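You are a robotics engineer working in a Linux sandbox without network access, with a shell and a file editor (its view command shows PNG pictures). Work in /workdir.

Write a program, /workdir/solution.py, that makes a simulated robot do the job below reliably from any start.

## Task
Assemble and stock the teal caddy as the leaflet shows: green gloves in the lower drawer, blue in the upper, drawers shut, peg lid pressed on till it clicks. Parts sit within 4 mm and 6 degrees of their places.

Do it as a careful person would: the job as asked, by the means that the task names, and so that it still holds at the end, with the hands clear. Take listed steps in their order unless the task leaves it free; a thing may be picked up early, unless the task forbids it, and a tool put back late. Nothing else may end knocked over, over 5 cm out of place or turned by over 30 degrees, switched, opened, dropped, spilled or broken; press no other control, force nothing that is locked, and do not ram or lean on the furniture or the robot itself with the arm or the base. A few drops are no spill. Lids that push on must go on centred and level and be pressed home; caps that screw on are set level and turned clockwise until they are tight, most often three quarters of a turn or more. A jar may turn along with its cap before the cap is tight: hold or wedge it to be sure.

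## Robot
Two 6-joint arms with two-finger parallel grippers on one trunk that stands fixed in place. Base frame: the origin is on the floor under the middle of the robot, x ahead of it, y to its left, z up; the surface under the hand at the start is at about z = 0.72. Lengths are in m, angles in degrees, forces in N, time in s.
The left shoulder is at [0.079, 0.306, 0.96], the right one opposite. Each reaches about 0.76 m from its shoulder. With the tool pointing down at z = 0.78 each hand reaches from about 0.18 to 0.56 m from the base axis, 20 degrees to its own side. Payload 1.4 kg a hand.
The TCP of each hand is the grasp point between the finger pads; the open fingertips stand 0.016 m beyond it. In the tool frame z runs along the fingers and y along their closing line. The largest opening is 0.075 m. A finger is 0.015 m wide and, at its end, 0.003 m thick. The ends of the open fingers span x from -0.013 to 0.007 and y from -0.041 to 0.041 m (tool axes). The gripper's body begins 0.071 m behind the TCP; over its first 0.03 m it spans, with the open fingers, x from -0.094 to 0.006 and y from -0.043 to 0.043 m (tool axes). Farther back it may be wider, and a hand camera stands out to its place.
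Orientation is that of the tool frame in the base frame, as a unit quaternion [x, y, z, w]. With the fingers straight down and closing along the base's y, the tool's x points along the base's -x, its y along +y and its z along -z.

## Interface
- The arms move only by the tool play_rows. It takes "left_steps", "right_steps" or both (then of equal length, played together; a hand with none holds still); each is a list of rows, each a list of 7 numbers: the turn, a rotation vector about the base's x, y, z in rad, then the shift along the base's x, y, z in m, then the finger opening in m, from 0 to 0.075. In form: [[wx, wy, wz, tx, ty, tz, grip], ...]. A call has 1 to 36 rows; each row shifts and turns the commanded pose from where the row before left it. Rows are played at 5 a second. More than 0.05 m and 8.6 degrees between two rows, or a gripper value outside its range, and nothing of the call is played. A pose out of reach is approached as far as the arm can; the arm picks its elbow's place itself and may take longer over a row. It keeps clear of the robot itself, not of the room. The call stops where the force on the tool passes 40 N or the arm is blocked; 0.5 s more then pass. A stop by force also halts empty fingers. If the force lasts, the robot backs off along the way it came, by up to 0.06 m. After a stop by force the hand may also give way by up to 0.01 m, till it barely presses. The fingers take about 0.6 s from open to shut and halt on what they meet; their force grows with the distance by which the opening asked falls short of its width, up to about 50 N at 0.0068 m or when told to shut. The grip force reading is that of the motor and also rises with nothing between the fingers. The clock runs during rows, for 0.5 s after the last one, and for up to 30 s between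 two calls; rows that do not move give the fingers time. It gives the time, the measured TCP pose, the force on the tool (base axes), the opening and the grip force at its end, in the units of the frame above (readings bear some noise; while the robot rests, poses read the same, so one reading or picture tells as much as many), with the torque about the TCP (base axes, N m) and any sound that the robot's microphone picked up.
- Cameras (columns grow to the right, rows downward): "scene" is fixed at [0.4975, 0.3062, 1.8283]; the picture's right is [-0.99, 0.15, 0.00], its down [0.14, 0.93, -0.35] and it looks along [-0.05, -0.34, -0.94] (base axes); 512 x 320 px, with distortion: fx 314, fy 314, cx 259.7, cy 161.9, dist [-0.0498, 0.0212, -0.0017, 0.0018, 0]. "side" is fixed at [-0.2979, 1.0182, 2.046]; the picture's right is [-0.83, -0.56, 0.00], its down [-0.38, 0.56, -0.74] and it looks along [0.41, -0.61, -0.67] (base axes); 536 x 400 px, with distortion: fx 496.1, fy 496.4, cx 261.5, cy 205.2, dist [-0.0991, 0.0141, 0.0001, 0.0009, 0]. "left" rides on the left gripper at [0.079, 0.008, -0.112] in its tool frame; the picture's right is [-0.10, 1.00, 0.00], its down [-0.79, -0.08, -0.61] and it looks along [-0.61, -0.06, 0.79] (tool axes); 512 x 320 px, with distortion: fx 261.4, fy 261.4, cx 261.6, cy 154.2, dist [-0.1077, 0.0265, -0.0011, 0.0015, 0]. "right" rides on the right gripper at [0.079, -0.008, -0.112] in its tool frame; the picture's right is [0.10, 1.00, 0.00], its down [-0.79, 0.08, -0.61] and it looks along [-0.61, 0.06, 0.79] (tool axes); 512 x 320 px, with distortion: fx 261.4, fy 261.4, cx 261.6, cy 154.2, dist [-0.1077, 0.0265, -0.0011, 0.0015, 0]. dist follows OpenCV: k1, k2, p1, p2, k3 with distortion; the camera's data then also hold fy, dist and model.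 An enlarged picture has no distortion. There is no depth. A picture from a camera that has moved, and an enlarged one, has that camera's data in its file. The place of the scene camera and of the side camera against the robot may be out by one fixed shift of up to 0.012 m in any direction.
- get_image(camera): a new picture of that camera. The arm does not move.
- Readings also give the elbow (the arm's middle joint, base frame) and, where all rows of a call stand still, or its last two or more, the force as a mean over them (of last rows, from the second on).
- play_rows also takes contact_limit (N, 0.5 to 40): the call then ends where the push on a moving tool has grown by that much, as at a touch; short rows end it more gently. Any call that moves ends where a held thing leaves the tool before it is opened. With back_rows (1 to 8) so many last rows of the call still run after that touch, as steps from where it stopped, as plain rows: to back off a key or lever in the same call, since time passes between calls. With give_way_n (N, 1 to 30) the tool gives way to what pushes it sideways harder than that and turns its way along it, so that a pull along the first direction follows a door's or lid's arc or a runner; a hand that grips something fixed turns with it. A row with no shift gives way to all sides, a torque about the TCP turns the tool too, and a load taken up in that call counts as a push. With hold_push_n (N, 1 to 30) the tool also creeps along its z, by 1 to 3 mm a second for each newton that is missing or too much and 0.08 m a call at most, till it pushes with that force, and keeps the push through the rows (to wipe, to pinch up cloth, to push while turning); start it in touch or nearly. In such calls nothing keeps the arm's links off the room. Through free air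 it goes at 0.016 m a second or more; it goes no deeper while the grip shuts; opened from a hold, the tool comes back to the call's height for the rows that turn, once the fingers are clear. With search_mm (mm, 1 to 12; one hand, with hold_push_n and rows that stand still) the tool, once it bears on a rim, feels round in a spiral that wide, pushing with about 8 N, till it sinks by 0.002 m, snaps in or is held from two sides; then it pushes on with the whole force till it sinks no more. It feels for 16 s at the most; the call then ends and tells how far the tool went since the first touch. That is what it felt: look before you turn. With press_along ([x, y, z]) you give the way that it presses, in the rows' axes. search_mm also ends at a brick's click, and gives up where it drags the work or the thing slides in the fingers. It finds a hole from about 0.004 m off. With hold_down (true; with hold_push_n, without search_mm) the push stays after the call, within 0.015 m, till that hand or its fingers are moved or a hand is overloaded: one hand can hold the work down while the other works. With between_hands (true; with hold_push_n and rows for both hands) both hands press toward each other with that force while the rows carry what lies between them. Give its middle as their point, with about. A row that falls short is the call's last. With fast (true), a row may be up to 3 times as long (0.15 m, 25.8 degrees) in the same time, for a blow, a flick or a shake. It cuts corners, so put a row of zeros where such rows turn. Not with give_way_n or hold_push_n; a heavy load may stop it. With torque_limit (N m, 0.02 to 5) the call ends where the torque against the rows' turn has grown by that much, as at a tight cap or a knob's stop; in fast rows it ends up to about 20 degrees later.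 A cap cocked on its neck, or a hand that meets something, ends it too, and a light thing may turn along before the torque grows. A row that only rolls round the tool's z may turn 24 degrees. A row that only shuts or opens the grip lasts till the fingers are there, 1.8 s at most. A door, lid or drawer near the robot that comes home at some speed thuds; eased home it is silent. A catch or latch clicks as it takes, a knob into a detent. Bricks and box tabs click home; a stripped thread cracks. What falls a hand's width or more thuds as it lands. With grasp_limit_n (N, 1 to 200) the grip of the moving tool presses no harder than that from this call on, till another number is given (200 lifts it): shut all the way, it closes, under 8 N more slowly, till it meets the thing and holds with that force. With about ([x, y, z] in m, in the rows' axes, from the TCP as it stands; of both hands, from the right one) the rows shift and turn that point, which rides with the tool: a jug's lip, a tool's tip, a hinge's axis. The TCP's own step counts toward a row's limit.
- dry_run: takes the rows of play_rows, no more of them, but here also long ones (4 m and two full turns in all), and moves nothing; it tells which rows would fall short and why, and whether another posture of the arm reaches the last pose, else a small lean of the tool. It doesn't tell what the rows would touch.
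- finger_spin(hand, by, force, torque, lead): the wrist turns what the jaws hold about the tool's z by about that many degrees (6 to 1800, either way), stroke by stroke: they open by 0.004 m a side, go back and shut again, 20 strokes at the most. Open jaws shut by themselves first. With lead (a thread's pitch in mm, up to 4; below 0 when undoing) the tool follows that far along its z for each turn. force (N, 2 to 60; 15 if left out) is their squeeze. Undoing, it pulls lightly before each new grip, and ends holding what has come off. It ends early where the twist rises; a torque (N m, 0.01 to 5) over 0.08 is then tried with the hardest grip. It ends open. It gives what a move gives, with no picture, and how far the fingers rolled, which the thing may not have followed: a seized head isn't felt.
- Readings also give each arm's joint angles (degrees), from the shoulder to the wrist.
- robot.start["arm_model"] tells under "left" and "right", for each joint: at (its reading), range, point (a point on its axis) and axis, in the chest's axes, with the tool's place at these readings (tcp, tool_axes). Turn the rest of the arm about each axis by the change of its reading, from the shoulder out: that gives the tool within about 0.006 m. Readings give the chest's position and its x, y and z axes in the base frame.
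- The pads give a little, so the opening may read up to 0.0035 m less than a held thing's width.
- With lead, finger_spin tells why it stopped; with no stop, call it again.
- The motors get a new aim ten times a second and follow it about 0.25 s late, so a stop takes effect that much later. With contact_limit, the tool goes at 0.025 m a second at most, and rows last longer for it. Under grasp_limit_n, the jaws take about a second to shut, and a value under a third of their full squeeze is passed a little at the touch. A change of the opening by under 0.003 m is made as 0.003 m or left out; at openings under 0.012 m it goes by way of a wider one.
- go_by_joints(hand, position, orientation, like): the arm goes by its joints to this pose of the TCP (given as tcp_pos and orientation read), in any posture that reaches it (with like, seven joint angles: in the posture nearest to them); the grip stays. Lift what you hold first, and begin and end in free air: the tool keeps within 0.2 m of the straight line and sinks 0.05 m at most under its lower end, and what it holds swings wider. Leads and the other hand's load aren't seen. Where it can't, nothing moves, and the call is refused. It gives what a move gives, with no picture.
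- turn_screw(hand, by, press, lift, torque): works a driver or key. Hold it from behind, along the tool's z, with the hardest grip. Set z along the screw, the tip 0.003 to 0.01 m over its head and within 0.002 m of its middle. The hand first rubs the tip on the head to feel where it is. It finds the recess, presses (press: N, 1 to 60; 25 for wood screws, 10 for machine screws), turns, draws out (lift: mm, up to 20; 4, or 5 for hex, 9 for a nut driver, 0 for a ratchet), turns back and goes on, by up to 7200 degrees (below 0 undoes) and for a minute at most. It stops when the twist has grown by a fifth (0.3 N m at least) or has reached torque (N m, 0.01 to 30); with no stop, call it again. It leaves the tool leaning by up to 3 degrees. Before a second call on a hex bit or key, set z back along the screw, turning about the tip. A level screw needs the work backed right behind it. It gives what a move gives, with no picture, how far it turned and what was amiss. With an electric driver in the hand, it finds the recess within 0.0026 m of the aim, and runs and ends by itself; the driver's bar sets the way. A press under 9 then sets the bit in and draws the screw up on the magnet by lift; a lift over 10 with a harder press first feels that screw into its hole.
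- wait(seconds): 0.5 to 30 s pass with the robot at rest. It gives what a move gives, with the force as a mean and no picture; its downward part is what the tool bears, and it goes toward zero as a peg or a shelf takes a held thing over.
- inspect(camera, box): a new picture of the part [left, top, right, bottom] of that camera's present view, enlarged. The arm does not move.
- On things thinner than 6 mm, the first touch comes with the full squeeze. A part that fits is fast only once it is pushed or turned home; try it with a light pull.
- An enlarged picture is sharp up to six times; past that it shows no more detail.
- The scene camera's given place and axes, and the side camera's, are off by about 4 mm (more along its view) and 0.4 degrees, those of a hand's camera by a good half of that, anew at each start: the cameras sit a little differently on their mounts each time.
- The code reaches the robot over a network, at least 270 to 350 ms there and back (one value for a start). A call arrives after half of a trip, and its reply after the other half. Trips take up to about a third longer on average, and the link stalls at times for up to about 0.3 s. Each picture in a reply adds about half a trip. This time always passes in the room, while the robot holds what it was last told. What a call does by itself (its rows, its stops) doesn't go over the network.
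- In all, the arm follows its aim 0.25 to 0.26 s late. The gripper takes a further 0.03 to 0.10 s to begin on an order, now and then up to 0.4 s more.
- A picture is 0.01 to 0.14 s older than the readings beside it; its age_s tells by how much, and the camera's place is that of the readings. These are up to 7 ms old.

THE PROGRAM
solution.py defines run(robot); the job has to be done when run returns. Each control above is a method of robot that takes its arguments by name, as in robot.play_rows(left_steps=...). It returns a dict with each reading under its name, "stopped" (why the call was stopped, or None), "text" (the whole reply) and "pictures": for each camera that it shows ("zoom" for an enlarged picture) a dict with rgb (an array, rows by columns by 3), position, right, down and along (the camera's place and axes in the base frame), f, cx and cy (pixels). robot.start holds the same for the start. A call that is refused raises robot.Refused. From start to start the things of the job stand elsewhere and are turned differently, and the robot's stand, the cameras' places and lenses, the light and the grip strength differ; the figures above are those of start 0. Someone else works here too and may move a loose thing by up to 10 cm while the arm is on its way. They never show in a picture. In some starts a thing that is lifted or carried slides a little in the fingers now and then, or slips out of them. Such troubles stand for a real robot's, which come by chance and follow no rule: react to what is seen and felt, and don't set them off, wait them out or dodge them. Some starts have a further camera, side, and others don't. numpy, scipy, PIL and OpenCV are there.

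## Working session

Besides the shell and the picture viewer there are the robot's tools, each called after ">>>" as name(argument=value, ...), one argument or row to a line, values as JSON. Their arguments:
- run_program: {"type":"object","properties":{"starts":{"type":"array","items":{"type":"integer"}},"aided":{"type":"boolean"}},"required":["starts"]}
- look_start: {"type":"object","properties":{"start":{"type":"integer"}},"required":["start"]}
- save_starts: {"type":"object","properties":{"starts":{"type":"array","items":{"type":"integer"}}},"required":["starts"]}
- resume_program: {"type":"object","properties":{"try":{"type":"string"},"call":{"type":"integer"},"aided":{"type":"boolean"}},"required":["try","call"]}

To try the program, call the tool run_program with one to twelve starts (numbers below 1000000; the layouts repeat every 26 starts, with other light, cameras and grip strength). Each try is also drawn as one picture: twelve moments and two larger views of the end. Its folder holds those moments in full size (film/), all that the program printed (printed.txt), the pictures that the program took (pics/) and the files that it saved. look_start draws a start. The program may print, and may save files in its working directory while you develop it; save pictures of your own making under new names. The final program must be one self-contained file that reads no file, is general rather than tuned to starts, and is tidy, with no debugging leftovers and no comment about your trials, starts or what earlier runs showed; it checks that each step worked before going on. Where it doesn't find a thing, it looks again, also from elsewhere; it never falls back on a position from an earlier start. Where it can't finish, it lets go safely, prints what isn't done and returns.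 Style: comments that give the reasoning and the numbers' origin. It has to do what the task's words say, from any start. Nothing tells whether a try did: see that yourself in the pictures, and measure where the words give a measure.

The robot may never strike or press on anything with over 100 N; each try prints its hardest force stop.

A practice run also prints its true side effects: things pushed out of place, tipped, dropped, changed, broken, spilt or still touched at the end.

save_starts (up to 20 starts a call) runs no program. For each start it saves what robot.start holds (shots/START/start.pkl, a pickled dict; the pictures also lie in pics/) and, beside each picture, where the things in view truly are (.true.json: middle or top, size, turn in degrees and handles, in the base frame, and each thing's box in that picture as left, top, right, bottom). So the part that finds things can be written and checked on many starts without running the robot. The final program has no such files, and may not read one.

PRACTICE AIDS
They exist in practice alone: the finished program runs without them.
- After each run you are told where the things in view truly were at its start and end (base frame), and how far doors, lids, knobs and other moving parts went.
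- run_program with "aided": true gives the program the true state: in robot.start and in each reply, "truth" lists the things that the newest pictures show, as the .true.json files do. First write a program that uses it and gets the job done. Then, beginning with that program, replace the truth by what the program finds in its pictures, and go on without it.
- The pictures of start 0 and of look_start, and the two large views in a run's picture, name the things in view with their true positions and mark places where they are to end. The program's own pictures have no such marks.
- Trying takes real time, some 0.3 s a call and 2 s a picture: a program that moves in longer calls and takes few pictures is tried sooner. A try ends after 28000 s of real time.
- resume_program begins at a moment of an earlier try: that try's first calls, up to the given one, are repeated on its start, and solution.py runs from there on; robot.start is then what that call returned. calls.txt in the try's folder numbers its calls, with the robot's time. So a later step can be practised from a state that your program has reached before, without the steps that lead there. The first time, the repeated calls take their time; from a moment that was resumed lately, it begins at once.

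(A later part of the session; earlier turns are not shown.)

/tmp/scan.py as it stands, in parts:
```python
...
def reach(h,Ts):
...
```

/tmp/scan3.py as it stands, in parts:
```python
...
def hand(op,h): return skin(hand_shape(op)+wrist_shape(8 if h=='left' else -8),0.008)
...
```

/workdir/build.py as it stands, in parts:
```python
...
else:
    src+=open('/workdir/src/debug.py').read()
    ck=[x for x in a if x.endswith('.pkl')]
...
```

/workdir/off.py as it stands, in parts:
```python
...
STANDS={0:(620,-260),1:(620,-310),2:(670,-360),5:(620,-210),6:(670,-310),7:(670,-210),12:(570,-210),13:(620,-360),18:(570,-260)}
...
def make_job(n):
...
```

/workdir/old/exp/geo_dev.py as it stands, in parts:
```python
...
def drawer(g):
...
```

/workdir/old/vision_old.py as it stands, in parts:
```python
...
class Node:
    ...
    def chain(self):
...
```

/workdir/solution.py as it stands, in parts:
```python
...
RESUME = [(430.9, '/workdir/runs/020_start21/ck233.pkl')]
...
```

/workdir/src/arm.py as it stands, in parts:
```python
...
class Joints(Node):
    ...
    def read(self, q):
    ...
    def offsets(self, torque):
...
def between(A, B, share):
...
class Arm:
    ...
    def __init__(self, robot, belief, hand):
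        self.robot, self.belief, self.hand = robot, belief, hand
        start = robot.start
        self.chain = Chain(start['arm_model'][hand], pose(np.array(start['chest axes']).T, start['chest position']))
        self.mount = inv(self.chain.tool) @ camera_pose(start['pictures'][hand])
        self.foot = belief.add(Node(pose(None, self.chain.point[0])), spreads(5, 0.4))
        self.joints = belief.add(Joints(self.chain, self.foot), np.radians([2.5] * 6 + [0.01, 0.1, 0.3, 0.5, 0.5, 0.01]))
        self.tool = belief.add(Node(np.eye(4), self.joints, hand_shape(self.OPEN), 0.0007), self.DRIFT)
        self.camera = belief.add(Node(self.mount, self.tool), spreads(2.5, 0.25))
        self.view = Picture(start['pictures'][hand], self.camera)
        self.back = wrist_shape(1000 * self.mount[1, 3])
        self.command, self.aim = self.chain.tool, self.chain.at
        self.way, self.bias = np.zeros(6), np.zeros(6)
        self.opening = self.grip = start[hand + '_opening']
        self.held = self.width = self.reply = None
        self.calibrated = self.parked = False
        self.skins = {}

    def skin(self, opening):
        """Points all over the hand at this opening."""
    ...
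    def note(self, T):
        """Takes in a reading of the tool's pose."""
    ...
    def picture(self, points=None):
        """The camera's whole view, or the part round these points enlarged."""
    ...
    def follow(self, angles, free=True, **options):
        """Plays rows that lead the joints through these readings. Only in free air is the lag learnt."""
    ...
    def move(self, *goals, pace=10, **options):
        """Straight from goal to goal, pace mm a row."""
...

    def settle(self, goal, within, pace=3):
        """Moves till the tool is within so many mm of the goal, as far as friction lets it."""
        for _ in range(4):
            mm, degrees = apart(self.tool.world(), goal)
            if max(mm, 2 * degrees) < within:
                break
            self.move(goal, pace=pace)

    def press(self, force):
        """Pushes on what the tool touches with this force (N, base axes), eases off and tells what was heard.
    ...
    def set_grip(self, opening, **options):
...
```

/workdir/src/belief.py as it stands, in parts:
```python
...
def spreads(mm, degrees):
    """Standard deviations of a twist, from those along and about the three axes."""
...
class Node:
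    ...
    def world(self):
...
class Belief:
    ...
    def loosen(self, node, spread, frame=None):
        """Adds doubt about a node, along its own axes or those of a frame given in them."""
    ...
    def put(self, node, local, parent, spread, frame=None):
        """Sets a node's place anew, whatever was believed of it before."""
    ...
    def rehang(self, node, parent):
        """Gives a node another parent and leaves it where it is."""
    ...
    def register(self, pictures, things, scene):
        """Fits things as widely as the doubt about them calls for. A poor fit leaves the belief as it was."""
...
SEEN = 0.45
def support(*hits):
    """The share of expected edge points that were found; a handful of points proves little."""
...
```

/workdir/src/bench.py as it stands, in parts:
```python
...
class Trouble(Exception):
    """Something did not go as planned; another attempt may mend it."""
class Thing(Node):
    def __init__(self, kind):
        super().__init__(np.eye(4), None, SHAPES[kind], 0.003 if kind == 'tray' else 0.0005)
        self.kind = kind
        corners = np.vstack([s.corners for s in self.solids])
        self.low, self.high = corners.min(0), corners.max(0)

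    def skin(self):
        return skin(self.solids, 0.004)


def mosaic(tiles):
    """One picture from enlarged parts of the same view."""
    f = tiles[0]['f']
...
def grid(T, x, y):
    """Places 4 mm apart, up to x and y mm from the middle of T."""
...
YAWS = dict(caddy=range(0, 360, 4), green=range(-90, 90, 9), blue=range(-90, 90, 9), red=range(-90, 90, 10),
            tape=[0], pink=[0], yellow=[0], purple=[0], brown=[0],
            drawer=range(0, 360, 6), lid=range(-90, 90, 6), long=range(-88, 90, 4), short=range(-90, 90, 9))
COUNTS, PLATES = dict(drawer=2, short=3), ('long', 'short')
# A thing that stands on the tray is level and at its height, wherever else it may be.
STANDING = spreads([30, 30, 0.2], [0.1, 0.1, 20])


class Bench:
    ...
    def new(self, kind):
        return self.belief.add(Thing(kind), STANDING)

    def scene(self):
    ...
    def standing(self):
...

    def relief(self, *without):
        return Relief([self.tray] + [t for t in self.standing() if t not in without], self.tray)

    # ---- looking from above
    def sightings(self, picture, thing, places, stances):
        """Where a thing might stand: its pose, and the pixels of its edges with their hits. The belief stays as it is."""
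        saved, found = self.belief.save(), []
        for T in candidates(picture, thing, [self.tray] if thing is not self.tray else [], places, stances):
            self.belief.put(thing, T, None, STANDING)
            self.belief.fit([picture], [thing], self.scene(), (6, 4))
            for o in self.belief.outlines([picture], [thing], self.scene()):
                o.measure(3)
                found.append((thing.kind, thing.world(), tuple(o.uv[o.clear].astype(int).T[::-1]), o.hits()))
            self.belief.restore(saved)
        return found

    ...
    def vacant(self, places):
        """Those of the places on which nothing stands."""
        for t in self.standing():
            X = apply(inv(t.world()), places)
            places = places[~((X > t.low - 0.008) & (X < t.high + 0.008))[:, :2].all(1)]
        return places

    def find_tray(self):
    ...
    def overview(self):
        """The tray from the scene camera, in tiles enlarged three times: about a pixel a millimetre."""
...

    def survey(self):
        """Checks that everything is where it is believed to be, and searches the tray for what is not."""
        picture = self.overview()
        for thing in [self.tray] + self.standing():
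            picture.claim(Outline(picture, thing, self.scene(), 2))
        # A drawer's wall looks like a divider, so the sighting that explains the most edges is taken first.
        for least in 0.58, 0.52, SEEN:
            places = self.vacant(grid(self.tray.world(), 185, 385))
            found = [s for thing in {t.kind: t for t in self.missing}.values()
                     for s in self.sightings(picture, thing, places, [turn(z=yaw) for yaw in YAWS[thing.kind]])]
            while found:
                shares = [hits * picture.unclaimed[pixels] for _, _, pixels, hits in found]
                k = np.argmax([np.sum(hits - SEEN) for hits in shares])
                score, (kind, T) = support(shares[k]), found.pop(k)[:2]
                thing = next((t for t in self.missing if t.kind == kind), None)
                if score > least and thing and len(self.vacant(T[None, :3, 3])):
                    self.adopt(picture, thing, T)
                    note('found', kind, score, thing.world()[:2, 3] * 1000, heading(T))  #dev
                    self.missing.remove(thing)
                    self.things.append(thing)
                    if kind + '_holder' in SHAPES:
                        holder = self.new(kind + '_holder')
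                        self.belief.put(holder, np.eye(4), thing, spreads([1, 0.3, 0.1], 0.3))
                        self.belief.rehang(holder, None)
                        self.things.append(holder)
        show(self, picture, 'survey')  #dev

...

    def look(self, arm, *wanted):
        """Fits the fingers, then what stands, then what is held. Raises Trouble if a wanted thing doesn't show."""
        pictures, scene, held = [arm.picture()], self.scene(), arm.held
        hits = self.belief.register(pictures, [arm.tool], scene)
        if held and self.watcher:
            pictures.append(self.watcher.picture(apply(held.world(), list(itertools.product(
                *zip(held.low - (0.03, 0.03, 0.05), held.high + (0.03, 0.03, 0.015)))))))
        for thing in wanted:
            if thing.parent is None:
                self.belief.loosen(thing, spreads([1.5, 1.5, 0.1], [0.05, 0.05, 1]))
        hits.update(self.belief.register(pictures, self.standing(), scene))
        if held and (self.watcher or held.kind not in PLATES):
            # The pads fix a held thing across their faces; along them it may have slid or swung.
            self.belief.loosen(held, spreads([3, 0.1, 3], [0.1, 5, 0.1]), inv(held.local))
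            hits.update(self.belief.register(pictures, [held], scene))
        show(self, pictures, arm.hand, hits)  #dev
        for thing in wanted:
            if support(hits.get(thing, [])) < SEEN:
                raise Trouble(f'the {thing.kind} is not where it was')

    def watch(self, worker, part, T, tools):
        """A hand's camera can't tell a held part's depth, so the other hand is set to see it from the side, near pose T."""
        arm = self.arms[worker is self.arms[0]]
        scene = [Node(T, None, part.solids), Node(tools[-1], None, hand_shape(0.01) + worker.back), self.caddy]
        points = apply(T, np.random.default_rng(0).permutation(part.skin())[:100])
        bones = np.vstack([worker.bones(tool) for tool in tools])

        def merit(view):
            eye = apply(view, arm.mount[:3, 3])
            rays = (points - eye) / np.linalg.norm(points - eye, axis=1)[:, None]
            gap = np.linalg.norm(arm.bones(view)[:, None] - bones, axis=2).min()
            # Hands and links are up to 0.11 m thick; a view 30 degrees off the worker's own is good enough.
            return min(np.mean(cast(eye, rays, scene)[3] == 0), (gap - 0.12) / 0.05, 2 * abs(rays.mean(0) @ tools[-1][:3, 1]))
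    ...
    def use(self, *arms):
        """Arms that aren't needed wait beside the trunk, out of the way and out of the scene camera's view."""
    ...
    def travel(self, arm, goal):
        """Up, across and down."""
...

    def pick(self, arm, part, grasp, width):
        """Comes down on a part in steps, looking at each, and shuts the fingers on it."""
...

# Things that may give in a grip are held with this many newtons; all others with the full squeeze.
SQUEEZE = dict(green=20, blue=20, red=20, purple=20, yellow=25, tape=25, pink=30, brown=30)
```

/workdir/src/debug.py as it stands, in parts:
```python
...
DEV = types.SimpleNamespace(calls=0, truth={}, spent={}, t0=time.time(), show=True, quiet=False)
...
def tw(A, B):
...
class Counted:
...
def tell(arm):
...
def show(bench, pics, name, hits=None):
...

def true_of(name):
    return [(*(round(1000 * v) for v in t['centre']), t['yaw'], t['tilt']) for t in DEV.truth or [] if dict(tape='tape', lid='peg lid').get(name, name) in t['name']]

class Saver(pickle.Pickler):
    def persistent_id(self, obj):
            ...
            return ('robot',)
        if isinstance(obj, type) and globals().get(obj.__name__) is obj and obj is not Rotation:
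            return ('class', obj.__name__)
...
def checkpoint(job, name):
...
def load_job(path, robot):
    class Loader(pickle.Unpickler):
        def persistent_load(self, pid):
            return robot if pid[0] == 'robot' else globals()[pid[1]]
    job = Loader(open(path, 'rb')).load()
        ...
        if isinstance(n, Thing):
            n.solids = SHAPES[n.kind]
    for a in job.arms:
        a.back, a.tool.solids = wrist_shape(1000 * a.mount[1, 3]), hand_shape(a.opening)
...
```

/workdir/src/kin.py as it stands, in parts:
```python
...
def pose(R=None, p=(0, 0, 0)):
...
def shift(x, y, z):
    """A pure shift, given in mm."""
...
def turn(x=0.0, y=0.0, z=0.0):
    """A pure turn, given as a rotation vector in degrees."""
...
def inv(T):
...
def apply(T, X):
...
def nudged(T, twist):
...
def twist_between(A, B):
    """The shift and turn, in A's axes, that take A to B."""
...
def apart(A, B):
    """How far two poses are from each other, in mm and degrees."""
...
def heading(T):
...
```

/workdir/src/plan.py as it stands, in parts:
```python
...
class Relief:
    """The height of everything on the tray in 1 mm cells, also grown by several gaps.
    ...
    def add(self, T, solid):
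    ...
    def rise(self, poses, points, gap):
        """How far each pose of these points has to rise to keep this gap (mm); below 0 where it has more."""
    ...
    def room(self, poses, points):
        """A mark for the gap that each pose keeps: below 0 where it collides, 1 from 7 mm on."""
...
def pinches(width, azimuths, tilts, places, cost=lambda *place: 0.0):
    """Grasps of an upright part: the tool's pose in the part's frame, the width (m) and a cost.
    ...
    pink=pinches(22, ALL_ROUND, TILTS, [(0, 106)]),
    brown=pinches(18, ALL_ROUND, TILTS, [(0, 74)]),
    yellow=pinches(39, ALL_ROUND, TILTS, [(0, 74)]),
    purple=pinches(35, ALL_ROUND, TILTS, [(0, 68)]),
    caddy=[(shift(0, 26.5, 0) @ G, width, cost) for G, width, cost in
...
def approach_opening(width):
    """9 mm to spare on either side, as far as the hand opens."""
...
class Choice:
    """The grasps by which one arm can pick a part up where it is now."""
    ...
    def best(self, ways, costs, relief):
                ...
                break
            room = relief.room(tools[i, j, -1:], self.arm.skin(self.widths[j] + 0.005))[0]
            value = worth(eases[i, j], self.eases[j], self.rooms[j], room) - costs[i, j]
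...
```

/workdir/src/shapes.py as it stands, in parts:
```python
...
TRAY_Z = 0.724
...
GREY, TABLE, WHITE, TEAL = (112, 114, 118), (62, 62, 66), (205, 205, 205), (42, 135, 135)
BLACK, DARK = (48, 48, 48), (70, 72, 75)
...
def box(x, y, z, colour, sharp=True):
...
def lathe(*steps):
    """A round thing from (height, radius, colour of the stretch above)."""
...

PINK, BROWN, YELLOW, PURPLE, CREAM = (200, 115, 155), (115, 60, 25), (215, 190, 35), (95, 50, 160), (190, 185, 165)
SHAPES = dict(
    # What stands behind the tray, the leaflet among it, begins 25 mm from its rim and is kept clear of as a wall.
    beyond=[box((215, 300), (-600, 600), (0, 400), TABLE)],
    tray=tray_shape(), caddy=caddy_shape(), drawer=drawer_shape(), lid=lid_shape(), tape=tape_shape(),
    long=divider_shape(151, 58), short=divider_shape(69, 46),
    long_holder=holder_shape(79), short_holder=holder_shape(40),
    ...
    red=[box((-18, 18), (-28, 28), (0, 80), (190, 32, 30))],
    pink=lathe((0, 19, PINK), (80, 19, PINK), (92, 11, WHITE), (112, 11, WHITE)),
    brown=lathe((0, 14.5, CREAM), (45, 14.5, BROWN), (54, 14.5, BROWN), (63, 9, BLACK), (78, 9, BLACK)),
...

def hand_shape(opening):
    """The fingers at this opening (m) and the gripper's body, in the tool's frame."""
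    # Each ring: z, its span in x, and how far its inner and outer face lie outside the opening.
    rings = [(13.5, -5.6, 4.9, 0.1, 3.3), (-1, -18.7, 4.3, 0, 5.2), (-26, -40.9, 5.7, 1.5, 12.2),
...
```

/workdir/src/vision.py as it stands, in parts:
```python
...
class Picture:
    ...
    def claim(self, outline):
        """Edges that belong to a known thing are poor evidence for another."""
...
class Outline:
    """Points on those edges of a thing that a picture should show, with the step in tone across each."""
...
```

```bash
cd /workdir && python3 - <<'E'
s=open('src/shapes.py').read()
a=s.index("PINK, BROWN"); b=s.index("SHAPES = dict(")
s=s[:a]+"""PINK, BROWN, YELLOW, PURPLE = (200, 115, 155), (115, 60, 25), (215, 190, 35), (95, 50, 160)
PALE, CREAM = (200, 185, 195), (190, 185, 165)
"""+s[b:]
a=s.index("    pink=lathe"); b=s.index("\n\ndef hand_shape")
s=s[:a]+"""    pink=lathe((0, 19, PINK), (12, 19, PALE), (69, 19, PINK), (78, 19, PINK), (93, 11, WHITE), (112, 11, WHITE)),
    brown=lathe((0, 14.3, BROWN), (9, 14.3, CREAM), (44, 14.3, BROWN), (51, 14.3, BROWN), (60, 9.6, BLACK), (78, 9.6, BLACK)),
    yellow=lathe((0, 19.1, YELLOW), (69, 19.1, YELLOW), (69, 19.5, YELLOW), (80, 19.5, YELLOW)),
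    purple=lathe((0, 17.5, WHITE), (13, 17.5, PURPLE), (62, 17.5, WHITE), (75, 17.5, WHITE), (75, 15.6, PURPLE), (75.2, 15.6, PURPLE)))
"""+s[b:]
open('src/shapes.py','w').write(s)

s=open('src/arm.py').read()
s=s.replace('''    def settle(self, goal, within, pace=3):
        """Moves till the tool is within so many mm of the goal, as far as friction lets it."""
        for _ in range(4):
            mm, degrees = apart(self.tool.world(), goal)
            if max(mm, 2 * degrees) < within:
                break
            self.move(goal, pace=pace)
''','''    def settle(self, goal, within, tries=3):
        """Moves till the tool is within so many mm of the goal, as far as friction lets it."""
        for _ in range(tries):
            mm, degrees = apart(self.tool.world(), goal)
            if max(mm, 2 * degrees) < within or self.move(goal, pace=4):
                break

    def haul(self, goal):
        """Moves a load that drags. The lag that it causes is learnt, and forgotten at the end to leave no strain."""
        bias = self.bias.copy()
        self.settle(goal, 2.0, 6)
        self.bias = bias
        self.follow([self.joints.q], free=False)
''')
open('src/arm.py','w').write(s)

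s=open('src/plan.py').read()
s=s.replace("room = relief.room(tools[i, j, -1:], self.arm.skin(self.widths[j] + 0.005))[0]","room = relief.room(tools[i, j], self.arm.skin(self.widths[j] + 0.005)).min()")
s=s.replace("brown=pinches(18,","brown=pinches(19,").replace("purple=pinches(35,","purple=pinches(34,")
open('src/plan.py','w').write(s)

s=open('src/bench.py').read()
s=s.replace('''        self.low, self.high = corners.min(0), corners.max(0)

''','''        self.low, self.high = corners.min(0), corners.max(0)
        self.round = YAWS.get(kind) == [0]

    def slack(self, mm=30, degrees=20):
        """Doubt about a thing that stands: it stays level and at its height, and a round one has no turn to tell."""
        return spreads([mm, mm, 0.15], [0.07, 0.07, 0.01 if self.round else degrees])

''')
s=s.replace('''# A thing that stands on the tray is level and at its height, wherever else it may be.
STANDING = spreads([30, 30, 0.2], [0.1, 0.1, 20])
''','')
s=s.replace('''        return self.belief.add(Thing(kind), STANDING)
''','''        thing = Thing(kind)
        return self.belief.add(thing, thing.slack())
''')
s=s.replace("self.belief.put(thing, T, None, STANDING)","self.belief.put(thing, T, None, thing.slack())")
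s=s.replace('''        return Relief([self.tray] + [t for t in self.standing() if t not in without], self.tray)
''','''        return Relief([self.tray] + [t for t in self.standing() if t not in without and t.parent not in without], self.tray)
''')
s=s.replace('''        for t in self.standing():
            X = apply(inv(t.world()), places)
''','''        for t in self.loose():
            X = apply(inv(t.world()), places)
''')
s=s.replace('''    def relief(self, *without):''','''    def loose(self):
        """What stands on the tray itself."""
        return [t for t in self.things if t.parent is None and t.kind in YAWS]

    def relief(self, *without):''')
s=s.replace('''        picture = self.overview()
        for thing in [self.tray] + self.standing():
            picture.claim(Outline(picture, thing, self.scene(), 2))
''','''        picture = self.overview()
        for thing in self.loose():
            self.belief.loosen(thing, thing.slack(2, 1))
        hits = self.belief.register([picture], [self.tray] + self.standing(), self.scene())
        for thing in self.loose():
            if support(hits.get(thing, [])) < SEEN:
                note('lost', thing.kind, support(hits.get(thing, [])))  #dev
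                self.lose(thing)
        for thing in [self.tray] + self.standing():
            if thing.parent not in self.missing:
                picture.claim(Outline(picture, thing, self.scene(), 2))
''')
s=s.replace('''    def survey(self):''','''    def lose(self, thing):
        self.things.remove(thing)
        self.missing.append(thing)

    def survey(self):''')
s=s.replace('''                    if kind + '_holder' in SHAPES:
                        holder = self.new(kind + '_holder')
''','''                    if kind in PLATES and thing.holder is None:
                        holder = thing.holder = self.new(kind + '_holder')
''')
s=s.replace('''        self.kind = kind
''','''        self.kind, self.holder = kind, None
''')
a=s.index("    def look(self, arm, *wanted):"); b=s.index("    def watch(")
s=s[:a]+'''    def look(self, arm, *wanted):
        """Fits the fingers, then what stands, then what is held. Raises Trouble if a wanted thing isn't where it should show."""
        pictures, scene, held = [arm.picture()], self.scene(), arm.held
        hits = self.belief.register(pictures, [arm.tool], scene)
        if self.watcher and wanted and wanted[0].parent:
            part = wanted[0]
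            pictures.append(self.watcher.picture(apply(part.world(), list(itertools.product(
                *zip(part.low - (0.03, 0.03, 0.05), part.high + (0.03, 0.03, 0.015)))))))
        for thing in wanted:
            if thing.parent is None:
                self.belief.loosen(thing, thing.slack(1.5, 1))
        hits.update(self.belief.register(pictures, self.standing(), scene))
        if held and (len(pictures) > 1 or held.kind not in PLATES):
            # The pads fix a held thing across their faces; along them it may have slid or swung.
            self.belief.loosen(held, spreads([3, 0.1, 3], [0.1, 5, 0.1]), inv(held.local))
            hits.update(self.belief.register(pictures, [held], scene))
        show(self, pictures, arm.hand, hits)  #dev
        for thing in wanted:
            if len(hits.get(thing, [])) >= TELLING and support(hits[thing]) < SEEN:
                raise Trouble(f'the {thing.kind} is not where it was')
        return hits

'''+s[b:]
s=s.replace('''COUNTS, PLATES = dict(drawer=2, short=3), ('long', 'short')
''','''COUNTS, PLATES = dict(drawer=2, short=3), ('long', 'short')
# With fewer edge points than this in view, a thing counts as hidden.
TELLING = 20
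''')
a=s.index("    def pick(self, arm, part, grasp, width):"); b=s.index("# Things that may give")
s=s[:a]+'''    def seize(self, arm, part, grasp, width):
        """Comes down on a part in steps, looking at each, and shuts the fingers on it."""
        arm.grip = approach_opening(width)
        self.travel(arm, shift(0, 0, 45) @ part.world() @ grasp)
        self.look(arm, part)
        self.go(arm, shift(0, 0, 20) @ part.world() @ grasp, pace=7)
        self.look(arm, part)
        self.go(arm, part.world() @ grasp, pace=5)
        arm.settle(part.world() @ grasp, 1.8)
        arm.set_grip(0, grasp_limit_n=SQUEEZE.get(part.kind, 200))
        arm.width = width
        if not arm.is_holding():
            raise Trouble(f'the fingers shut to {1000 * arm.opening:.1f} mm on the {part.kind}')

    def pick(self, arm, part, grasp, width):
        self.seize(arm, part, grasp, width)
        arm.held, arm.source = part, part.world()
        # The pads centre and square the part; along their faces it lies as the hand happened to meet it.
        slack = twist_between(part.world() @ grasp, arm.tool.world()) * (1, 0, 1, 0, 1, 0)
        self.belief.put(part, inv(nudged(grasp, slack)), arm.tool, spreads([2, 0.3, 2], [0.5, 2, 0.5]), grasp)

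    def let_go(self, arm, parent):
        part, arm.held = arm.held, None
        self.belief.rehang(part, parent)
        self.belief.loosen(part, spreads(1.5, 1.5))
        arm.release()

    def slide(self, place):
        """Pulls the caddy over the tray by its middle wall. It is turned at that end of the way where it is to stand askew."""
        caddy = self.caddy
        square, askew = sorted((caddy.world(), place), key=lambda T: abs(heading(T)))
        legs = [pose(square[:3, :3], askew[:3, 3]), place]
        _, _, grasp, width, arm = max(((*Choice(arm, caddy, self.relief()).best([legs], [0], self.relief(caddy)), arm)
                                       for arm in self.arms), key=lambda option: option[0])
        if grasp is None:
            raise Trouble('neither arm can slide the caddy')
        note('slide', arm.hand, caddy.world()[:2, 3] * 1000, heading(caddy.world()), 'to', place[:2, 3] * 1000, heading(place), 'at', grasp[0, 3] * 1000, 'tilt', math.degrees(math.acos(-grasp[2, 2])))  #dev
        self.use(arm)
        self.seize(arm, caddy, grasp, width)
        for leg in legs:
            for _ in range(3):
                mm, degrees = apart(caddy.world(), leg)
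                if mm < 3.5 and degrees < 1.2:
                    break
                hold = inv(caddy.world()) @ arm.tool.world()
                arm.haul(leg @ hold)
                moved = arm.tool.world() @ inv(hold)
                self.belief.put(caddy, pose(None, (*moved[:2, 3], TRAY_Z)) @ turn(z=heading(moved)), None, caddy.slack(4, 2))
                self.look(arm, caddy)
                note('  caddy', tw(leg, caddy.world()), 'guess', tw(caddy.world(), moved), true_of('caddy'))  #dev
        arm.release()
        self.go(arm, shift(0, 0, 35) @ arm.tool.world(), pace=6)
        self.look(arm, caddy)
        note('slid', tw(place, caddy.world()), true_of('caddy'), out=True)  #dev


'''+s[b:]
open('src/bench.py','w').write(s)

s=open('src/arm.py').read()
s=s.replace("self.held = self.width = self.reply = None","self.held = self.source = self.width = self.reply = None")
s=s.rstrip('\n')+'''

    def is_holding(self):
        """The pads give, so the opening reads up to 3.5 mm less than a held part is wide."""
        return max(self.width - 0.0045, 0.001) < self.opening < self.width + 0.003

    def release(self):
        """Openings under 12 mm are only reached by way of a wider one."""
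        self.set_grip(max(self.width + 0.007, 0.013))
'''
open('src/arm.py','w').write(s)
E
cat > src/job.py <<'E'


# ---------------------------------------------------------------- the ways to fit a part

class Fitting:
    """Brings a part to its seat. Offsets are poses of the part in the seat's frame."""

    LEAD, WATCHED = np.eye(4), False
    # How far (mm, degrees) a part may be seen to sit from its seat along and about each axis.
    LEEWAY = [6, 6, 4, 6, 6, 180]

    def __init__(self, bench, step, arm, part, grasp, width, seat, offsets):
        self.bench, self.step, self.arm, self.part, self.grasp, self.width = bench, step, arm, part, grasp, width
        self.seat, self.offsets, self.last = seat, offsets, offsets[-1]

    @staticmethod
    def ways(step):
        """The ways to end the step, each as a cost, a turn of the seat, and the offsets that the hand has to reach."""
        turns = range(0, 360, 10) if YAWS[step.kind] == [0] else (0, 180)
        return [(0.3 * (yaw != 0), turn(z=yaw), [shift(0, 0, 70), np.eye(4)]) for yaw in turns]

    def carry_out(self):
        bench, arm, part = self.bench, self.arm, self.part
        bench.use(arm, bench.watcher if self.WATCHED else None)
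        if self.WATCHED:
            poses = [bench.caddy.world() @ self.seat @ T for T in (self.last, shift(0, 0, 70) @ self.offsets[0], *self.offsets[:2])]
            bench.watch(arm, part, poses[-1], [T @ self.grasp for T in [shift(0, 0, 60) @ part.world()] + poses])
        if not arm.held:
            bench.pick(arm, part, self.grasp, self.width)
        try:
            self.insert()
        except Trouble:
            self.withdraw()
            raise
        bench.let_go(arm, bench.caddy)
        self.leave()

    def tool(self, offset):
        return self.bench.caddy.world() @ self.seat @ offset @ inv(self.part.local)

    def offset(self):
        return inv(self.bench.caddy.world() @ self.seat) @ self.part.world()

    def error(self, offset):
        """The part's shift (mm) and turn (degrees) from this offset, at the end that leads."""
        return twist_between(offset @ self.LEAD, self.offset() @ self.LEAD) * np.repeat([1000, 180 / math.pi], 3)

    def see(self):
        self.bench.look(self.arm, self.part, self.bench.caddy)
        note('  at', self.error(np.eye(4)), 'in hand', tw(np.eye(4), self.part.local @ self.grasp), true_of(self.part))  #dev

    def go(self, *offsets, pace=3, free=False):
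        self.bench.go(self.arm, *map(self.tool, offsets), pace=pace, free=free)

    def arrive(self, offset):
        self.bench.travel(self.arm, self.tool(offset))
        self.see()

    def steer(self, offset, within):
        """Goes to an offset in free air and looks, till the part is within these errors of it."""
        for _ in range(4):
            self.go(offset, pace=4, free=True)
            self.see()
            if (np.abs(self.error(offset)) < within).all():
                break

    def clear_height(self):
        """How far over its seat the part is above all that stands round it (mm)."""
        seat = self.bench.caddy.world() @ self.seat
        return 1000 * self.bench.relief().rise([seat], self.part.skin(), 7)[0]

    def insert(self):
        top, last = self.clear_height(), 1000 * self.last[2, 3]
        self.arrive(shift(0, 0, max(top, last) + 18))
        self.steer(shift(0, 0, max(top, last + 5)), [1.5, 1.5, 5, 2, 2, 180])
        if top > last + 25:
            self.go(shift(0, 0, last + 10), pace=5, free=True)
            self.see()
        self.go(shift(0, 0, last - 1.5))
        self.see()
        if self.error(self.last)[2] > 5:
            raise Trouble(f'{self.step.name} rests on something above its place')

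    def withdraw(self):
        """Frees the part, so that the hand can rise with it."""

    def leave(self):
        self.bench.go(self.arm, shift(0, 0, 35) @ self.arm.tool.world(), pace=6)

    def check(self):
        self.bench.belief.put(self.part, self.seat, self.bench.caddy, spreads(2, 2))
        hits = self.bench.look(self.arm, self.part).get(self.part, [])
        note('done', self.step.name, self.error(np.eye(4)), f'{support(hits):.2f}/{len(hits)}', true_of(self.part), out=True)  #dev


class Gloves(Fitting):
    """The hand is wider than the tower, so it lets the bundle go as low as it gets."""

    @staticmethod
    def ways(step):
        return [(0.1 * (yaw != 0) + h / 30, turn(z=yaw), [shift(0, 0, 110 - 1000 * step.seat[2, 3]), shift(0, 0, h)])
                for yaw in (0, 180) for h in range(0, 60, 4)]


class Plate(Fitting):
    """A divider has 1 mm of play each way. Its far corner goes in first and finds the far wall by touch."""

    WATCHED = True

    @staticmethod
    def ways(step):
        """At full stretch the long one is leant toward the robot, set as deep as its play allows, and left to slide down."""
        near, _, ribs = step.heights
        leans = [(0, 0)] + [(4, ribs - 14), (7, ribs - 8)] * (step.kind == 'long')
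        return [(lean / 15, np.eye(4), [shift(x, 0, z) @ turn(x=-lean) for x, z in ((-8, near + 20), (0, ribs), (0, last))])
                for lean, last in leans]

    def at(self, along, across, height, pitch=0.0):
        half = 1000 * self.part.high[0]
        return shift(along - half, across, height) @ pose(self.last[:3, :3]) @ turn(y=pitch) @ shift(half, 0, 0)

    def feet(self):
        """The two lower corners in the seat's frame (mm)."""
        return 1000 * apply(self.offset(), [(self.part.low[0], 0, 0), (self.part.high[0], 0, 0)])

    def sink(self, height, pitch, below):
        """Goes down to this height; while the plate stays on a wall or rib, rubs it round till it drops in."""
        self.go(self.at(1, 0, height, pitch), pace=2.5)
        for radius in 1.5, 2.5, 3.5, None:
            self.see()
            if self.feet()[:, 2].max() < below:
                return np.abs(self.feet()[:, 1]).max() < 3
            if radius:
                note('  rub', radius)  #dev
                turns = np.arange(17) * math.pi / 4
                self.go(*[self.at(0.5 + 0.6 * radius * math.sin(a / 2), radius * math.sin(a), height, pitch) for a in turns], pace=5)
        return False

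    def insert(self):
        near, far, ribs = self.step.heights
        last = 1000 * self.last[2, 3]
        # The far corner has to be 4 mm under the far wall's top while the near one is 4 mm over the near wall's.
        pitch = max(1.5, math.degrees((near + 8 - far) / (2000 * self.part.high[0])))
        self.arrive(self.at(-9, 0, near + 20))
        for _ in range(3):
            self.steer(self.at(-5, 0, near + 4, pitch), [2.5, 1, 2.5, 1, 1, 0.8])
            self.go(self.at(1.5, 0, near + 3, pitch), self.at(1.5, 0, near - 2, min(pitch, 3)), pace=2)
            if self.sink(ribs - 8, 0.5, ribs - 4) and self.sink(last - 2.5, 0, last + 3.5):
                return
            self.go(self.at(0, 0, near + 6), pace=4)
        raise Trouble(f'{self.step.name} does not go into its slots')


class Drawer(Fitting):
    """A drawer has 2 mm of play to each side, and the lower one 2.5 mm in height."""

    LEAD, WATCHED = shift(73, 0, 0), True
    # This far out its nose is at the tower's mouth.
    MOUTH = -147

    @staticmethod
    def ways(step):
        return [(0, np.eye(4), [shift(Drawer.MOUTH - 9, 0, 30), shift(Drawer.MOUTH - 9, 0, 3), np.eye(4)])]

    def at(self, x, height, pitch=0.0):
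        return shift(x, 0, height) @ self.LEAD @ turn(y=pitch) @ inv(self.LEAD)

    def insert(self):
        lift, play = self.step.heights
        self.arrive(self.at(self.MOUTH - 11, lift + 22, 5))
        for _ in range(4):
            self.go(self.at(self.MOUTH - 10, lift, 2), pace=4, free=True)
            self.see()
            self.steer(self.at(self.MOUTH - 4, lift, 2), [3, 1.2, play, 0.8, 1, 0.8])
            self.go(self.at(self.MOUTH + 9, lift, 2), pace=2)
            self.see()
            if self.error(np.eye(4))[0] > self.MOUTH + 4:
                break
        else:
            raise Trouble(f'{self.step.name} does not go into the tower')
        self.go(self.at(self.MOUTH + 16, 0.8, 0.5), self.at(-105, 0.8), pace=4)
        for x in -55, -10, 1.5:
            self.see()
            self.go(self.at(x, 0.8), pace=5)
        self.see()

    def withdraw(self):
        if self.arm.is_holding() and self.MOUTH - 5 < self.error(np.eye(4))[0] and abs(self.error(np.eye(4))[1:3]).max() < 10:
            self.go(self.at(self.MOUTH - 12, 0.8), pace=5)

    def leave(self):
        back = self.bench.caddy.world()[:3, :3] @ (-15, 0, 25)
        self.bench.go(self.arm, shift(*back) @ self.arm.tool.world(), pace=5)


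class Lid(Fitting):
    WATCHED = True

    @staticmethod
    def ways(step):
        return [(0.3 * (yaw != 0), turn(z=yaw), [shift(0, 0, 50), shift(0, 0, 10), np.eye(4)]) for yaw in (0, 180)]

    def insert(self):
        self.arrive(shift(0, 0, 28))
        self.steer(shift(0, 0, 10), [0.8, 0.8, 3, 0.8, 0.8, 0.6])
        self.go(shift(0, 0, -3), pace=2)
        self.see()
        for force in 17, 22, 27:
            if 'snap' in self.arm.press(np.array([0, 0, -force])):
                return self.see()
        raise Trouble('the lid does not click')


# ---------------------------------------------------------------- the leaflet

class Step:
    def __init__(self, name, kind, seat, fitting=Fitting, heights=()):
        self.name, self.kind, self.seat, self.fitting, self.heights = name, kind, seat, fitting, heights


# Seats are in the caddy's frame. A divider's heights over its seat: the near wall, the far wall, the highest ribs.
STEPS = [
    Step('the long divider', 'long', shift(0, -51, 3) @ turn(z=90), Plate, (56.4, 101.5, 45.6)),
    Step('the back divider', 'short', shift(37, -51, 3), Plate, (58, 58.6, 34)),
    Step('the front right divider', 'short', shift(-37, -77, 3), Plate, (36.3, 58, 28)),
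    Step('the front left divider', 'short', shift(-37, -25, 3), Plate, (36.3, 58, 28)),
    Step('the lower drawer', 'drawer', shift(-0.7, 77.5, 3), Drawer, (1.2, 0.8)),
    Step('the green gloves', 'green', shift(-1, 77.5, 6), Gloves),
    Step('the upper drawer', 'drawer', shift(-0.7, 77.5, 52.7), Drawer, (4, 2.5)),
    Step('the blue gloves', 'blue', shift(-1, 77.5, 55.7), Gloves),
    Step('the peg lid', 'lid', shift(0, 77.5, 100), Lid),
    Step('the tape roll', 'tape', shift(0, 77.5, 107.6)),
    Step('the purple gauze roll', 'purple', shift(-37, -103, 3)),
    Step('the yellow tub', 'yellow', shift(-37, -51, 3)),
    Step('the brown bottle', 'brown', shift(-37, 1, 3)),
    Step('the red carton', 'red', shift(37, -90, 3)),
    Step('the pink bottle', 'pink', shift(37, -12, 3))]

# Both arms work best with the caddy here: nearer, a hand's camera meets the trunk when it brings a drawer.
HANDY = np.array([0.565, -0.03])


class Job(Bench):
    def __init__(self, robot):
        super().__init__(robot)
        self.done, self.origin = [], None

    def plan(self, step):
        """The best part, arm, grasp and way for a step, as their worth and a fitting."""
        ways, relief = step.fitting.ways(step), self.relief()
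        poses = [[self.caddy.world() @ step.seat @ S @ offset for offset in offsets] for _, S, offsets in ways]
        best = (-9.0, None)
        for part, arm in itertools.product(self.loose(), self.arms):
            if part.kind == step.kind:
                value, way, grasp, width = Choice(arm, part, relief).best(poses, [way[0] for way in ways], relief)
                if value > best[0]:
                    best = (value, step.fitting(self, step, arm, part, grasp, width, step.seat @ ways[way][1], ways[way][2]))
        return best

    def worth_at(self, place, step):
        """The worth of the best plan for a step, if the caddy stood at this place."""
        here, self.caddy.local = self.caddy.local, place
        value = self.plan(step)[0]
        self.caddy.local = here
        return value

    def places(self, solids, yaws):
        """Poses to which the caddy can be slid without these solids touching anything. It may end 5 cm from where it stood."""
        points = skin(solids, 0.004)
        points = points[points[:, 2] < 0.001] + (0, 0, 0.006)
        relief, here = self.relief(self.caddy), self.caddy.world()
        spots = [pose(None, X) for X in grid(pose(None, self.origin), 44, 44) if np.linalg.norm(X - self.origin) < 0.0435]
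        spots = [T for T in spots if relief.rise([between(here, T, 0.5)], points, 2)[0] < 0]
        found = []
        for yaw in yaws:
            turned = [T @ turn(z=yaw) for T in spots]
            free = np.flatnonzero(relief.rise(turned, points, 4) < 0)
            spots, found = [spots[i] for i in free], found + [turned[i] for i in free]
        return found

    def arrange(self, step):
        """Slides the caddy as near to its handy place as it may go. Only the long divider may call for another.

        That one stands across the arm, so that the hand can't lean out to it unless the caddy is turned.
        """
        floor, lane = box((-75, 75), (-130, 130), (0, 3), TEAL), box((-250, -75), (30, 125), (0, 3), WHITE)
        here = self.caddy.world()
        place = min(self.places([floor, lane], [0]), default=here, key=lambda T: np.linalg.norm((T[:2, 3] - HANDY) * (2, 1)))
        if abs(here[0, 3] - place[0, 3]) < 0.012 and abs(here[1, 3] - place[1, 3]) < 0.025 and abs(heading(here)) < 2.5:
            place = here
        if step.kind == 'long' and self.worth_at(place, step) < 0.4:
            others = self.places([floor], range(0, -25, -2))
            # The wrist is about 0.17 m to the right of the slot's middle; what counts is its distance from the shoulder.
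            others.sort(key=lambda T: np.linalg.norm(apply(T, (0, -0.22, 0))[:2] - self.arms[1].chain.point[0, :2]))
            place = max([place, here] + others[:10], key=lambda T: self.worth_at(T, step) + 0.05 * (T is here))
        if place is not here:
            self.slide(place)

    def recover(self):
        """Notes what has slipped, gets both hands clear and looks at the whole tray afresh."""
        for arm in self.arms:
            if arm.held and not arm.is_holding():
                self.lose(arm.held)
                arm.held = None
            if not arm.held and not arm.parked:
                arm.set_grip(max(arm.opening + 0.007, 0.02))
        self.survey()

    def carry_out(self, step):
        fitting = None
        for attempt in range(5):
            try:
                if attempt:
                    self.recover()
                if self.caddy in self.missing:
                    raise Trouble('the caddy is not seen')
                if not (fitting and fitting.arm.held):
                    if step in STEPS[:2] or step.kind == 'drawer' and step is STEPS[4]:
                        self.arrange(step)
                    value, fitting = self.plan(step)
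                    if fitting is None:
                        raise Trouble(f'{step.name} is not seen, or neither arm can bring it to its place')
                    tell_plan(value, fitting)  #dev
                fitting.carry_out()
                break
            except Trouble as trouble:
                print(f'Attempt {attempt + 1} at {step.name}: {trouble}.')
                note('TROUBLE', trouble)  #dev
                checkpoint(self, 'trouble')  #dev
        else:
            raise Trouble(f'{step.name} could not be fitted')
        fitting.check()
        self.done.append(fitting.part)

    def begin(self):
        self.find_tray()
        for _ in range(3):
            if self.missing:
                self.survey()
        self.origin = self.caddy.world()[:3, 3]
E
python3 - <<'E'
s=open('/workdir/src/debug.py').read()
a=s.index("def true_of("); b=s.index("class Saver")
s=s[:a]+'''def true_of(part):
    """The truth about a thing; of a Thing, as the believed middle less the true one."""
    name = part if isinstance(part, str) else part.kind
    found = [t for t in DEV.truth or [] if dict(lid='peg lid').get(name, name) in t['name']]
    if isinstance(part, str):
        return [(*(round(1000 * v) for v in t['centre']), t['yaw'], t['tilt']) for t in found]
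    middle = apply(part.world(), (part.low + part.high) / 2)
    t = min(found, key=lambda t: np.linalg.norm(middle - t['centre']), default=None)
    return '' if t is None else f"off {np.round(1000 * (middle - t['centre'])).astype(int)} tilt {t['tilt']}"


def tell_plan(value, f):
    g = f.grasp
    note('plan', f.step.name, f.arm.hand, value, 'turn', heading(inv(f.step.seat) @ f.seat), 'last', f.last[2, 3] * 1000, 'at', g[:3, 3] * 1000,
         'azimuth', round(math.degrees(math.atan2(g[1, 2], g[0, 2]))), 'tilt', round(math.degrees(math.acos(-g[2, 2]))))


'''+s[b:]
s=s.replace('''        if isinstance(obj, type) and''','''        if isinstance(obj, Step):
            return ('step', STEPS.index(obj))
        if isinstance(obj, type) and''')
s=s.replace("return robot if pid[0] == 'robot' else globals()[pid[1]]","return robot if pid[0] == 'robot' else STEPS[pid[1]] if pid[0] == 'step' else globals()[pid[1]]")
s=s.replace("            n.solids = SHAPES[n.kind]\n","            n.solids, n.round = SHAPES[n.kind], YAWS.get(n.kind) == [0]\n")
open('/workdir/src/debug.py','w').write(s)
E
cat > t/a.py <<'E'
def run(robot):
    robot = Counted(robot)
    if RESUME:
        job = load_job(min(RESUME, key=lambda r: abs(r[0] - robot.start['clock']))[1], robot)
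    else:
        job = Job(robot)
        job.begin()
    try:
        for step in STEPS[len(job.done):globals().get('UNTIL', 99)]:
            checkpoint(job, step.name)
            job.carry_out(step)
        job.use()
    except Trouble as t:
        note('TROUBLE', t, out=True)
    checkpoint(job, 'end')
E
cat > /tmp/p1.py <<'E'
import sys; sys.path.insert(0,'/workdir')
from off import *
for n in sys.argv[1:]:
    job=make_job(int(n)); job.origin=job.caddy.world()[:3,3]; print('=== stand',n,STANDS[int(n)])
    def slide(place): print('  slide',(place[:2,3]-job.origin[:2])*1000,round(heading(place)),end=';'); job.caddy.local=place
    job.slide=slide
    for st in STEPS:
        t=time.time()
        if st in STEPS[:2]: job.arrange(st); print('(%.1fs)'%(time.time()-t))
        v,f=job.plan(st)
        if f is None: print('NONE',st.name); part=[p for p in job.loose() if p.kind==st.kind][0]; seat=st.seat
        else:
            g=f.grasp; part,seat=f.part,f.seat
            print(f"{st.kind} {f.arm.hand[0]} {v:.2f} az{math.degrees(math.atan2(g[1,2],g[0,2])):.0f} t{math.degrees(math.acos(-g[2,2])):.0f} x{g[0,3]*1000:.0f} h{f.last[2,3]*1000:.0f} y{heading(inv(st.seat)@seat):.0f}",end=' | ')
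        part.local,part.parent=seat,job.caddy
    print()
E
python3 build.py t/a.py && time python3 /tmp/p1.py 12 18 5 0 1 13 7 6 2
```

```text
=== stand 12 (570, -210)
(0.6s)
long r 0.96 az0 t40 x-50 h32 y0 | (0.3s)
short r 1.34 az0 t35 x-5 h0 y0 | short r 1.39 az0 t15 x-5 h0 y0 | short r 1.23 az0 t20 x-15 h0 y0 | drawer l 0.73 az0 t15 x-96 h0 y0 | green l -0.52 az0 t20 x-45 h52 y0 | drawer l 0.74 az0 t15 x-96 h0 y0 | blue l 1.11 az0 t25 x-25 h4 y0 | lid r 1.30 az60 t50 x0 h0 y0 | tape l 1.22 az-40 t35 x0 h0 y0 | purple r 1.38 az-30 t20 x0 h0 y0 | yellow r 1.36 az40 t25 x0 h0 y0 | brown r 1.31 az90 t45 x0 h0 y0 | red r 1.14 az0 t60 x-3 h0 y0 | pink r 1.29 az30 t55 x0 h0 y0 | 
=== stand 18 (570, -260)
(0.5s)
long r 0.99 az0 t35 x-40 h32 y0 | (0.3s)
short r 1.35 az0 t30 x-5 h0 y0 | short r 1.40 az0 t10 x-5 h0 y0 | short r 1.23 az0 t10 x-15 h0 y0 | drawer l 0.73 az0 t15 x-96 h0 y0 | green l -0.65 az0 t35 x-25 h56 y0 | drawer l 0.74 az0 t15 x-96 h0 y0 | blue l 0.98 az0 t25 x-45 h4 y0 | lid r 1.32 az30 t40 x0 h0 y0 | tape l 1.21 az-50 t40 x0 h0 y0 | purple r 1.39 az70 t15 x0 h0 y0 | yellow r 1.38 az70 t20 x0 h0 y0 | brown r 1.32 az90 t40 x0 h0 y0 | red r 1.14 az0 t60 x-3 h0 y0 | pink r 1.29 az20 t55 x0 h0 y0 | 
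=== stand 5 (620, -210)
  slide [-16. -24.] -18;(1.5s)
long r 1.26 az0 t35 x-40 h0 y0 |   slide [-16. -16.] 0;(0.2s)
short r 1.22 az0 t40 x-5 h0 y0 | short r 1.38 az0 t20 x-5 h0 y0 | short r 1.21 az0 t30 x-15 h0 y0 | drawer l 1.26 az0 t40 x-96 h0 y0 | green l -0.65 az0 t35 x-25 h56 y0 | drawer l 1.26 az0 t40 x-96 h0 y0 | blue l 0.95 az0 t35 x-25 h8 y0 | lid r 1.29 az50 t55 x0 h0 y0 | tape l 1.19 az-40 t45 x0 h0 y0 | purple r 1.36 az50 t25 x0 h0 y0 | yellow r 1.35 az50 t30 x0 h0 y0 | brown r 1.19 az70 t45 x0 h0 y0 | red r 1.14 az0 t60 x-3 h0 y0 | pink r 1.29 az10 t55 x0 h0 y0 | 
=== stand 0 (620, -260)
  slide [-16. -24.] -18;(1.5s)
long r 1.27 az0 t30 x-40 h0 y0 |   slide [-16. -12.] 0;(0.2s)
short r 1.30 az0 t35 x-5 h0 y0 | short r 1.38 az0 t20 x-5 h0 y0 | short r 1.23 az0 t20 x-15 h0 y0 | drawer l 1.26 az0 t40 x-96 h0 y0 | green l -0.71 az0 t35 x-45 h56 y0 | drawer l 1.26 az0 t40 x-96 h0 y0 | blue l 0.89 az0 t35 x-45 h8 y0 | lid r 1.31 az30 t45 x0 h0 y0 | tape r 1.19 az30 t45 x0 h0 y0 | purple r 1.36 az-30 t25 x0 h0 y0 | yellow r 1.36 az50 t25 x0 h0 y0 | brown r 1.20 az80 t40 x0 h0 y0 | red r 1.14 az0 t60 x-3 h0 y0 | pink r 1.29 az60 t55 x0 h0 y0 | 
=== stand 1 (620, -310)
  slide [-16. -20.] -18;(1.6s)
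long r 1.27 az0 t30 x-40 h0 y0 |   slide [-16. -20.] 0;(0.2s)
short r 1.34 az0 t35 x-5 h0 y0 | short r 1.39 az0 t15 x-5 h0 y0 | short r 1.23 az0 t20 x-15 h0 y0 | drawer l 1.26 az0 t40 x-96 h0 y0 | green l -1.11 az0 t50 x-45 h56 y0 | drawer l 1.26 az0 t40 x-96 h0 y0 | blue r 0.95 az0 t35 x-25 h8 y0 | lid r 1.32 az30 t40 x0 h0 y0 | tape r 1.20 az20 t40 x0 h0 y0 | purple r 1.38 az-40 t20 x0 h0 y0 | yellow r 1.36 az60 t25 x0 h0 y0 | brown r 1.21 az80 t40 x0 h0 y0 | red r 1.14 az0 t60 x-3 h0 y0 | pink r 1.29 az30 t55 x0 h0 y0 | 
=== stand 13 (620, -360)
  slide [-16. -20.] -18;(1.6s)
long r 1.26 az0 t35 x-40 h0 y0 |   slide [-16. -16.] 0;(0.2s)
short r 1.35 az0 t30 x-5 h0 y0 | short r 1.39 az0 t15 x-5 h0 y0 | short r 1.25 az0 t10 x-15 h0 y0 | drawer r 1.26 az0 t40 x-96 h0 y0 | green r -1.08 az0 t45 x-25 h56 y0 | drawer l 1.22 az0 t45 x-96 h0 y0 | blue r 1.09 az0 t25 x-35 h4 y0 | lid r 1.31 az30 t45 x0 h0 y0 | tape r 1.21 az40 t40 x0 h0 y0 | purple r 1.38 az50 t20 x0 h0 y0 | yellow r 1.38 az40 t20 x0 h0 y0 | brown r 1.20 az80 t40 x0 h0 y0 | red r 1.14 az0 t60 x-3 h0 y0 | pink r 1.29 az0 t55 x0 h0 y0 | 
=== stand 7 (670, -210)
  slide [-16. -24.] -18;(1.5s)
long r 0.76 az0 t40 x-50 h38 y0 |   slide [-16. -16.] 0;(0.2s)
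short r 0.75 az0 t55 x5 h0 y0 | short r 1.34 az0 t35 x-5 h0 y0 | short r 1.19 az0 t35 x-15 h0 y0 | drawer l 1.26 az0 t40 x-96 h0 y0 | green l -1.06 az0 t45 x-25 h56 y0 | drawer l 1.26 az0 t40 x-96 h0 y0 | blue l 0.79 az0 t45 x-25 h12 y0 | NONE the peg lid
tape l 1.09 az-20 t50 x0 h0 y0 | purple r 1.34 az40 t35 x0 h0 y0 | yellow r 1.31 az60 t45 x0 h0 y0 | brown r 0.93 az70 t50 x0 h0 y0 | red r 1.14 az0 t60 x-3 h0 y0 | pink r 1.27 az20 t60 x0 h0 y0 | 
=== stand 6 (670, -310)
  slide [-16. -20.] -18;(2.4s)
long r 0.76 az0 t40 x-50 h38 y0 |   slide [-16. -20.] 0;(0.3s)
short r 1.16 az0 t45 x5 h0 y0 | short r 1.36 az0 t25 x-5 h0 y0 | short r 1.21 az0 t30 x-15 h0 y0 | drawer l 1.22 az0 t45 x-96 h0 y0 | green l -1.42 az0 t50 x-45 h48 y0 | drawer l 1.22 az0 t45 x-96 h0 y0 | blue r 0.79 az0 t45 x-25 h12 y0 | lid r 1.11 az30 t50 x0 h0 y0 | tape r 1.18 az20 t50 x0 h0 y0 | purple r 1.35 az-20 t30 x0 h0 y0 | yellow r 1.34 az40 t35 x0 h0 y0 | brown r 1.19 az70 t50 x0 h0 y0 | red r 1.14 az0 t60 x-3 h0 y0 | pink r 1.29 az0 t55 x0 h0 y0 | 
=== stand 2 (670, -360)
  slide [-16. -20.] -18;(2.3s)
long r 0.65 az0 t40 x-50 h38 y0 |   slide [-16. -16.] 0;(0.3s)
short r 1.17 az0 t45 x5 h0 y0 | short r 1.36 az0 t25 x-5 h0 y0 | short r 1.21 az0 t30 x-15 h0 y0 | drawer r 0.96 az0 t45 x-96 h0 y0 | green r -1.14 az0 t50 x-45 h56 y0 | drawer l 1.08 az0 t55 x-96 h0 y0 | blue r 0.93 az0 t35 x-35 h8 y0 | lid r 0.42 az30 t50 x0 h0 y0 | tape r 1.18 az20 t50 x0 h0 y0 | purple r 1.35 az-20 t30 x0 h0 y0 | yellow r 1.34 az40 t35 x0 h0 y0 | brown r 1.19 az70 t50 x0 h0 y0 | red r 1.14 az0 t60 x-3 h0 y0 | pink r 1.29 az30 t55 x0 h0 y0 | 
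real	1m0.473s
user	1m20.840s
sys	0m2.672s
```

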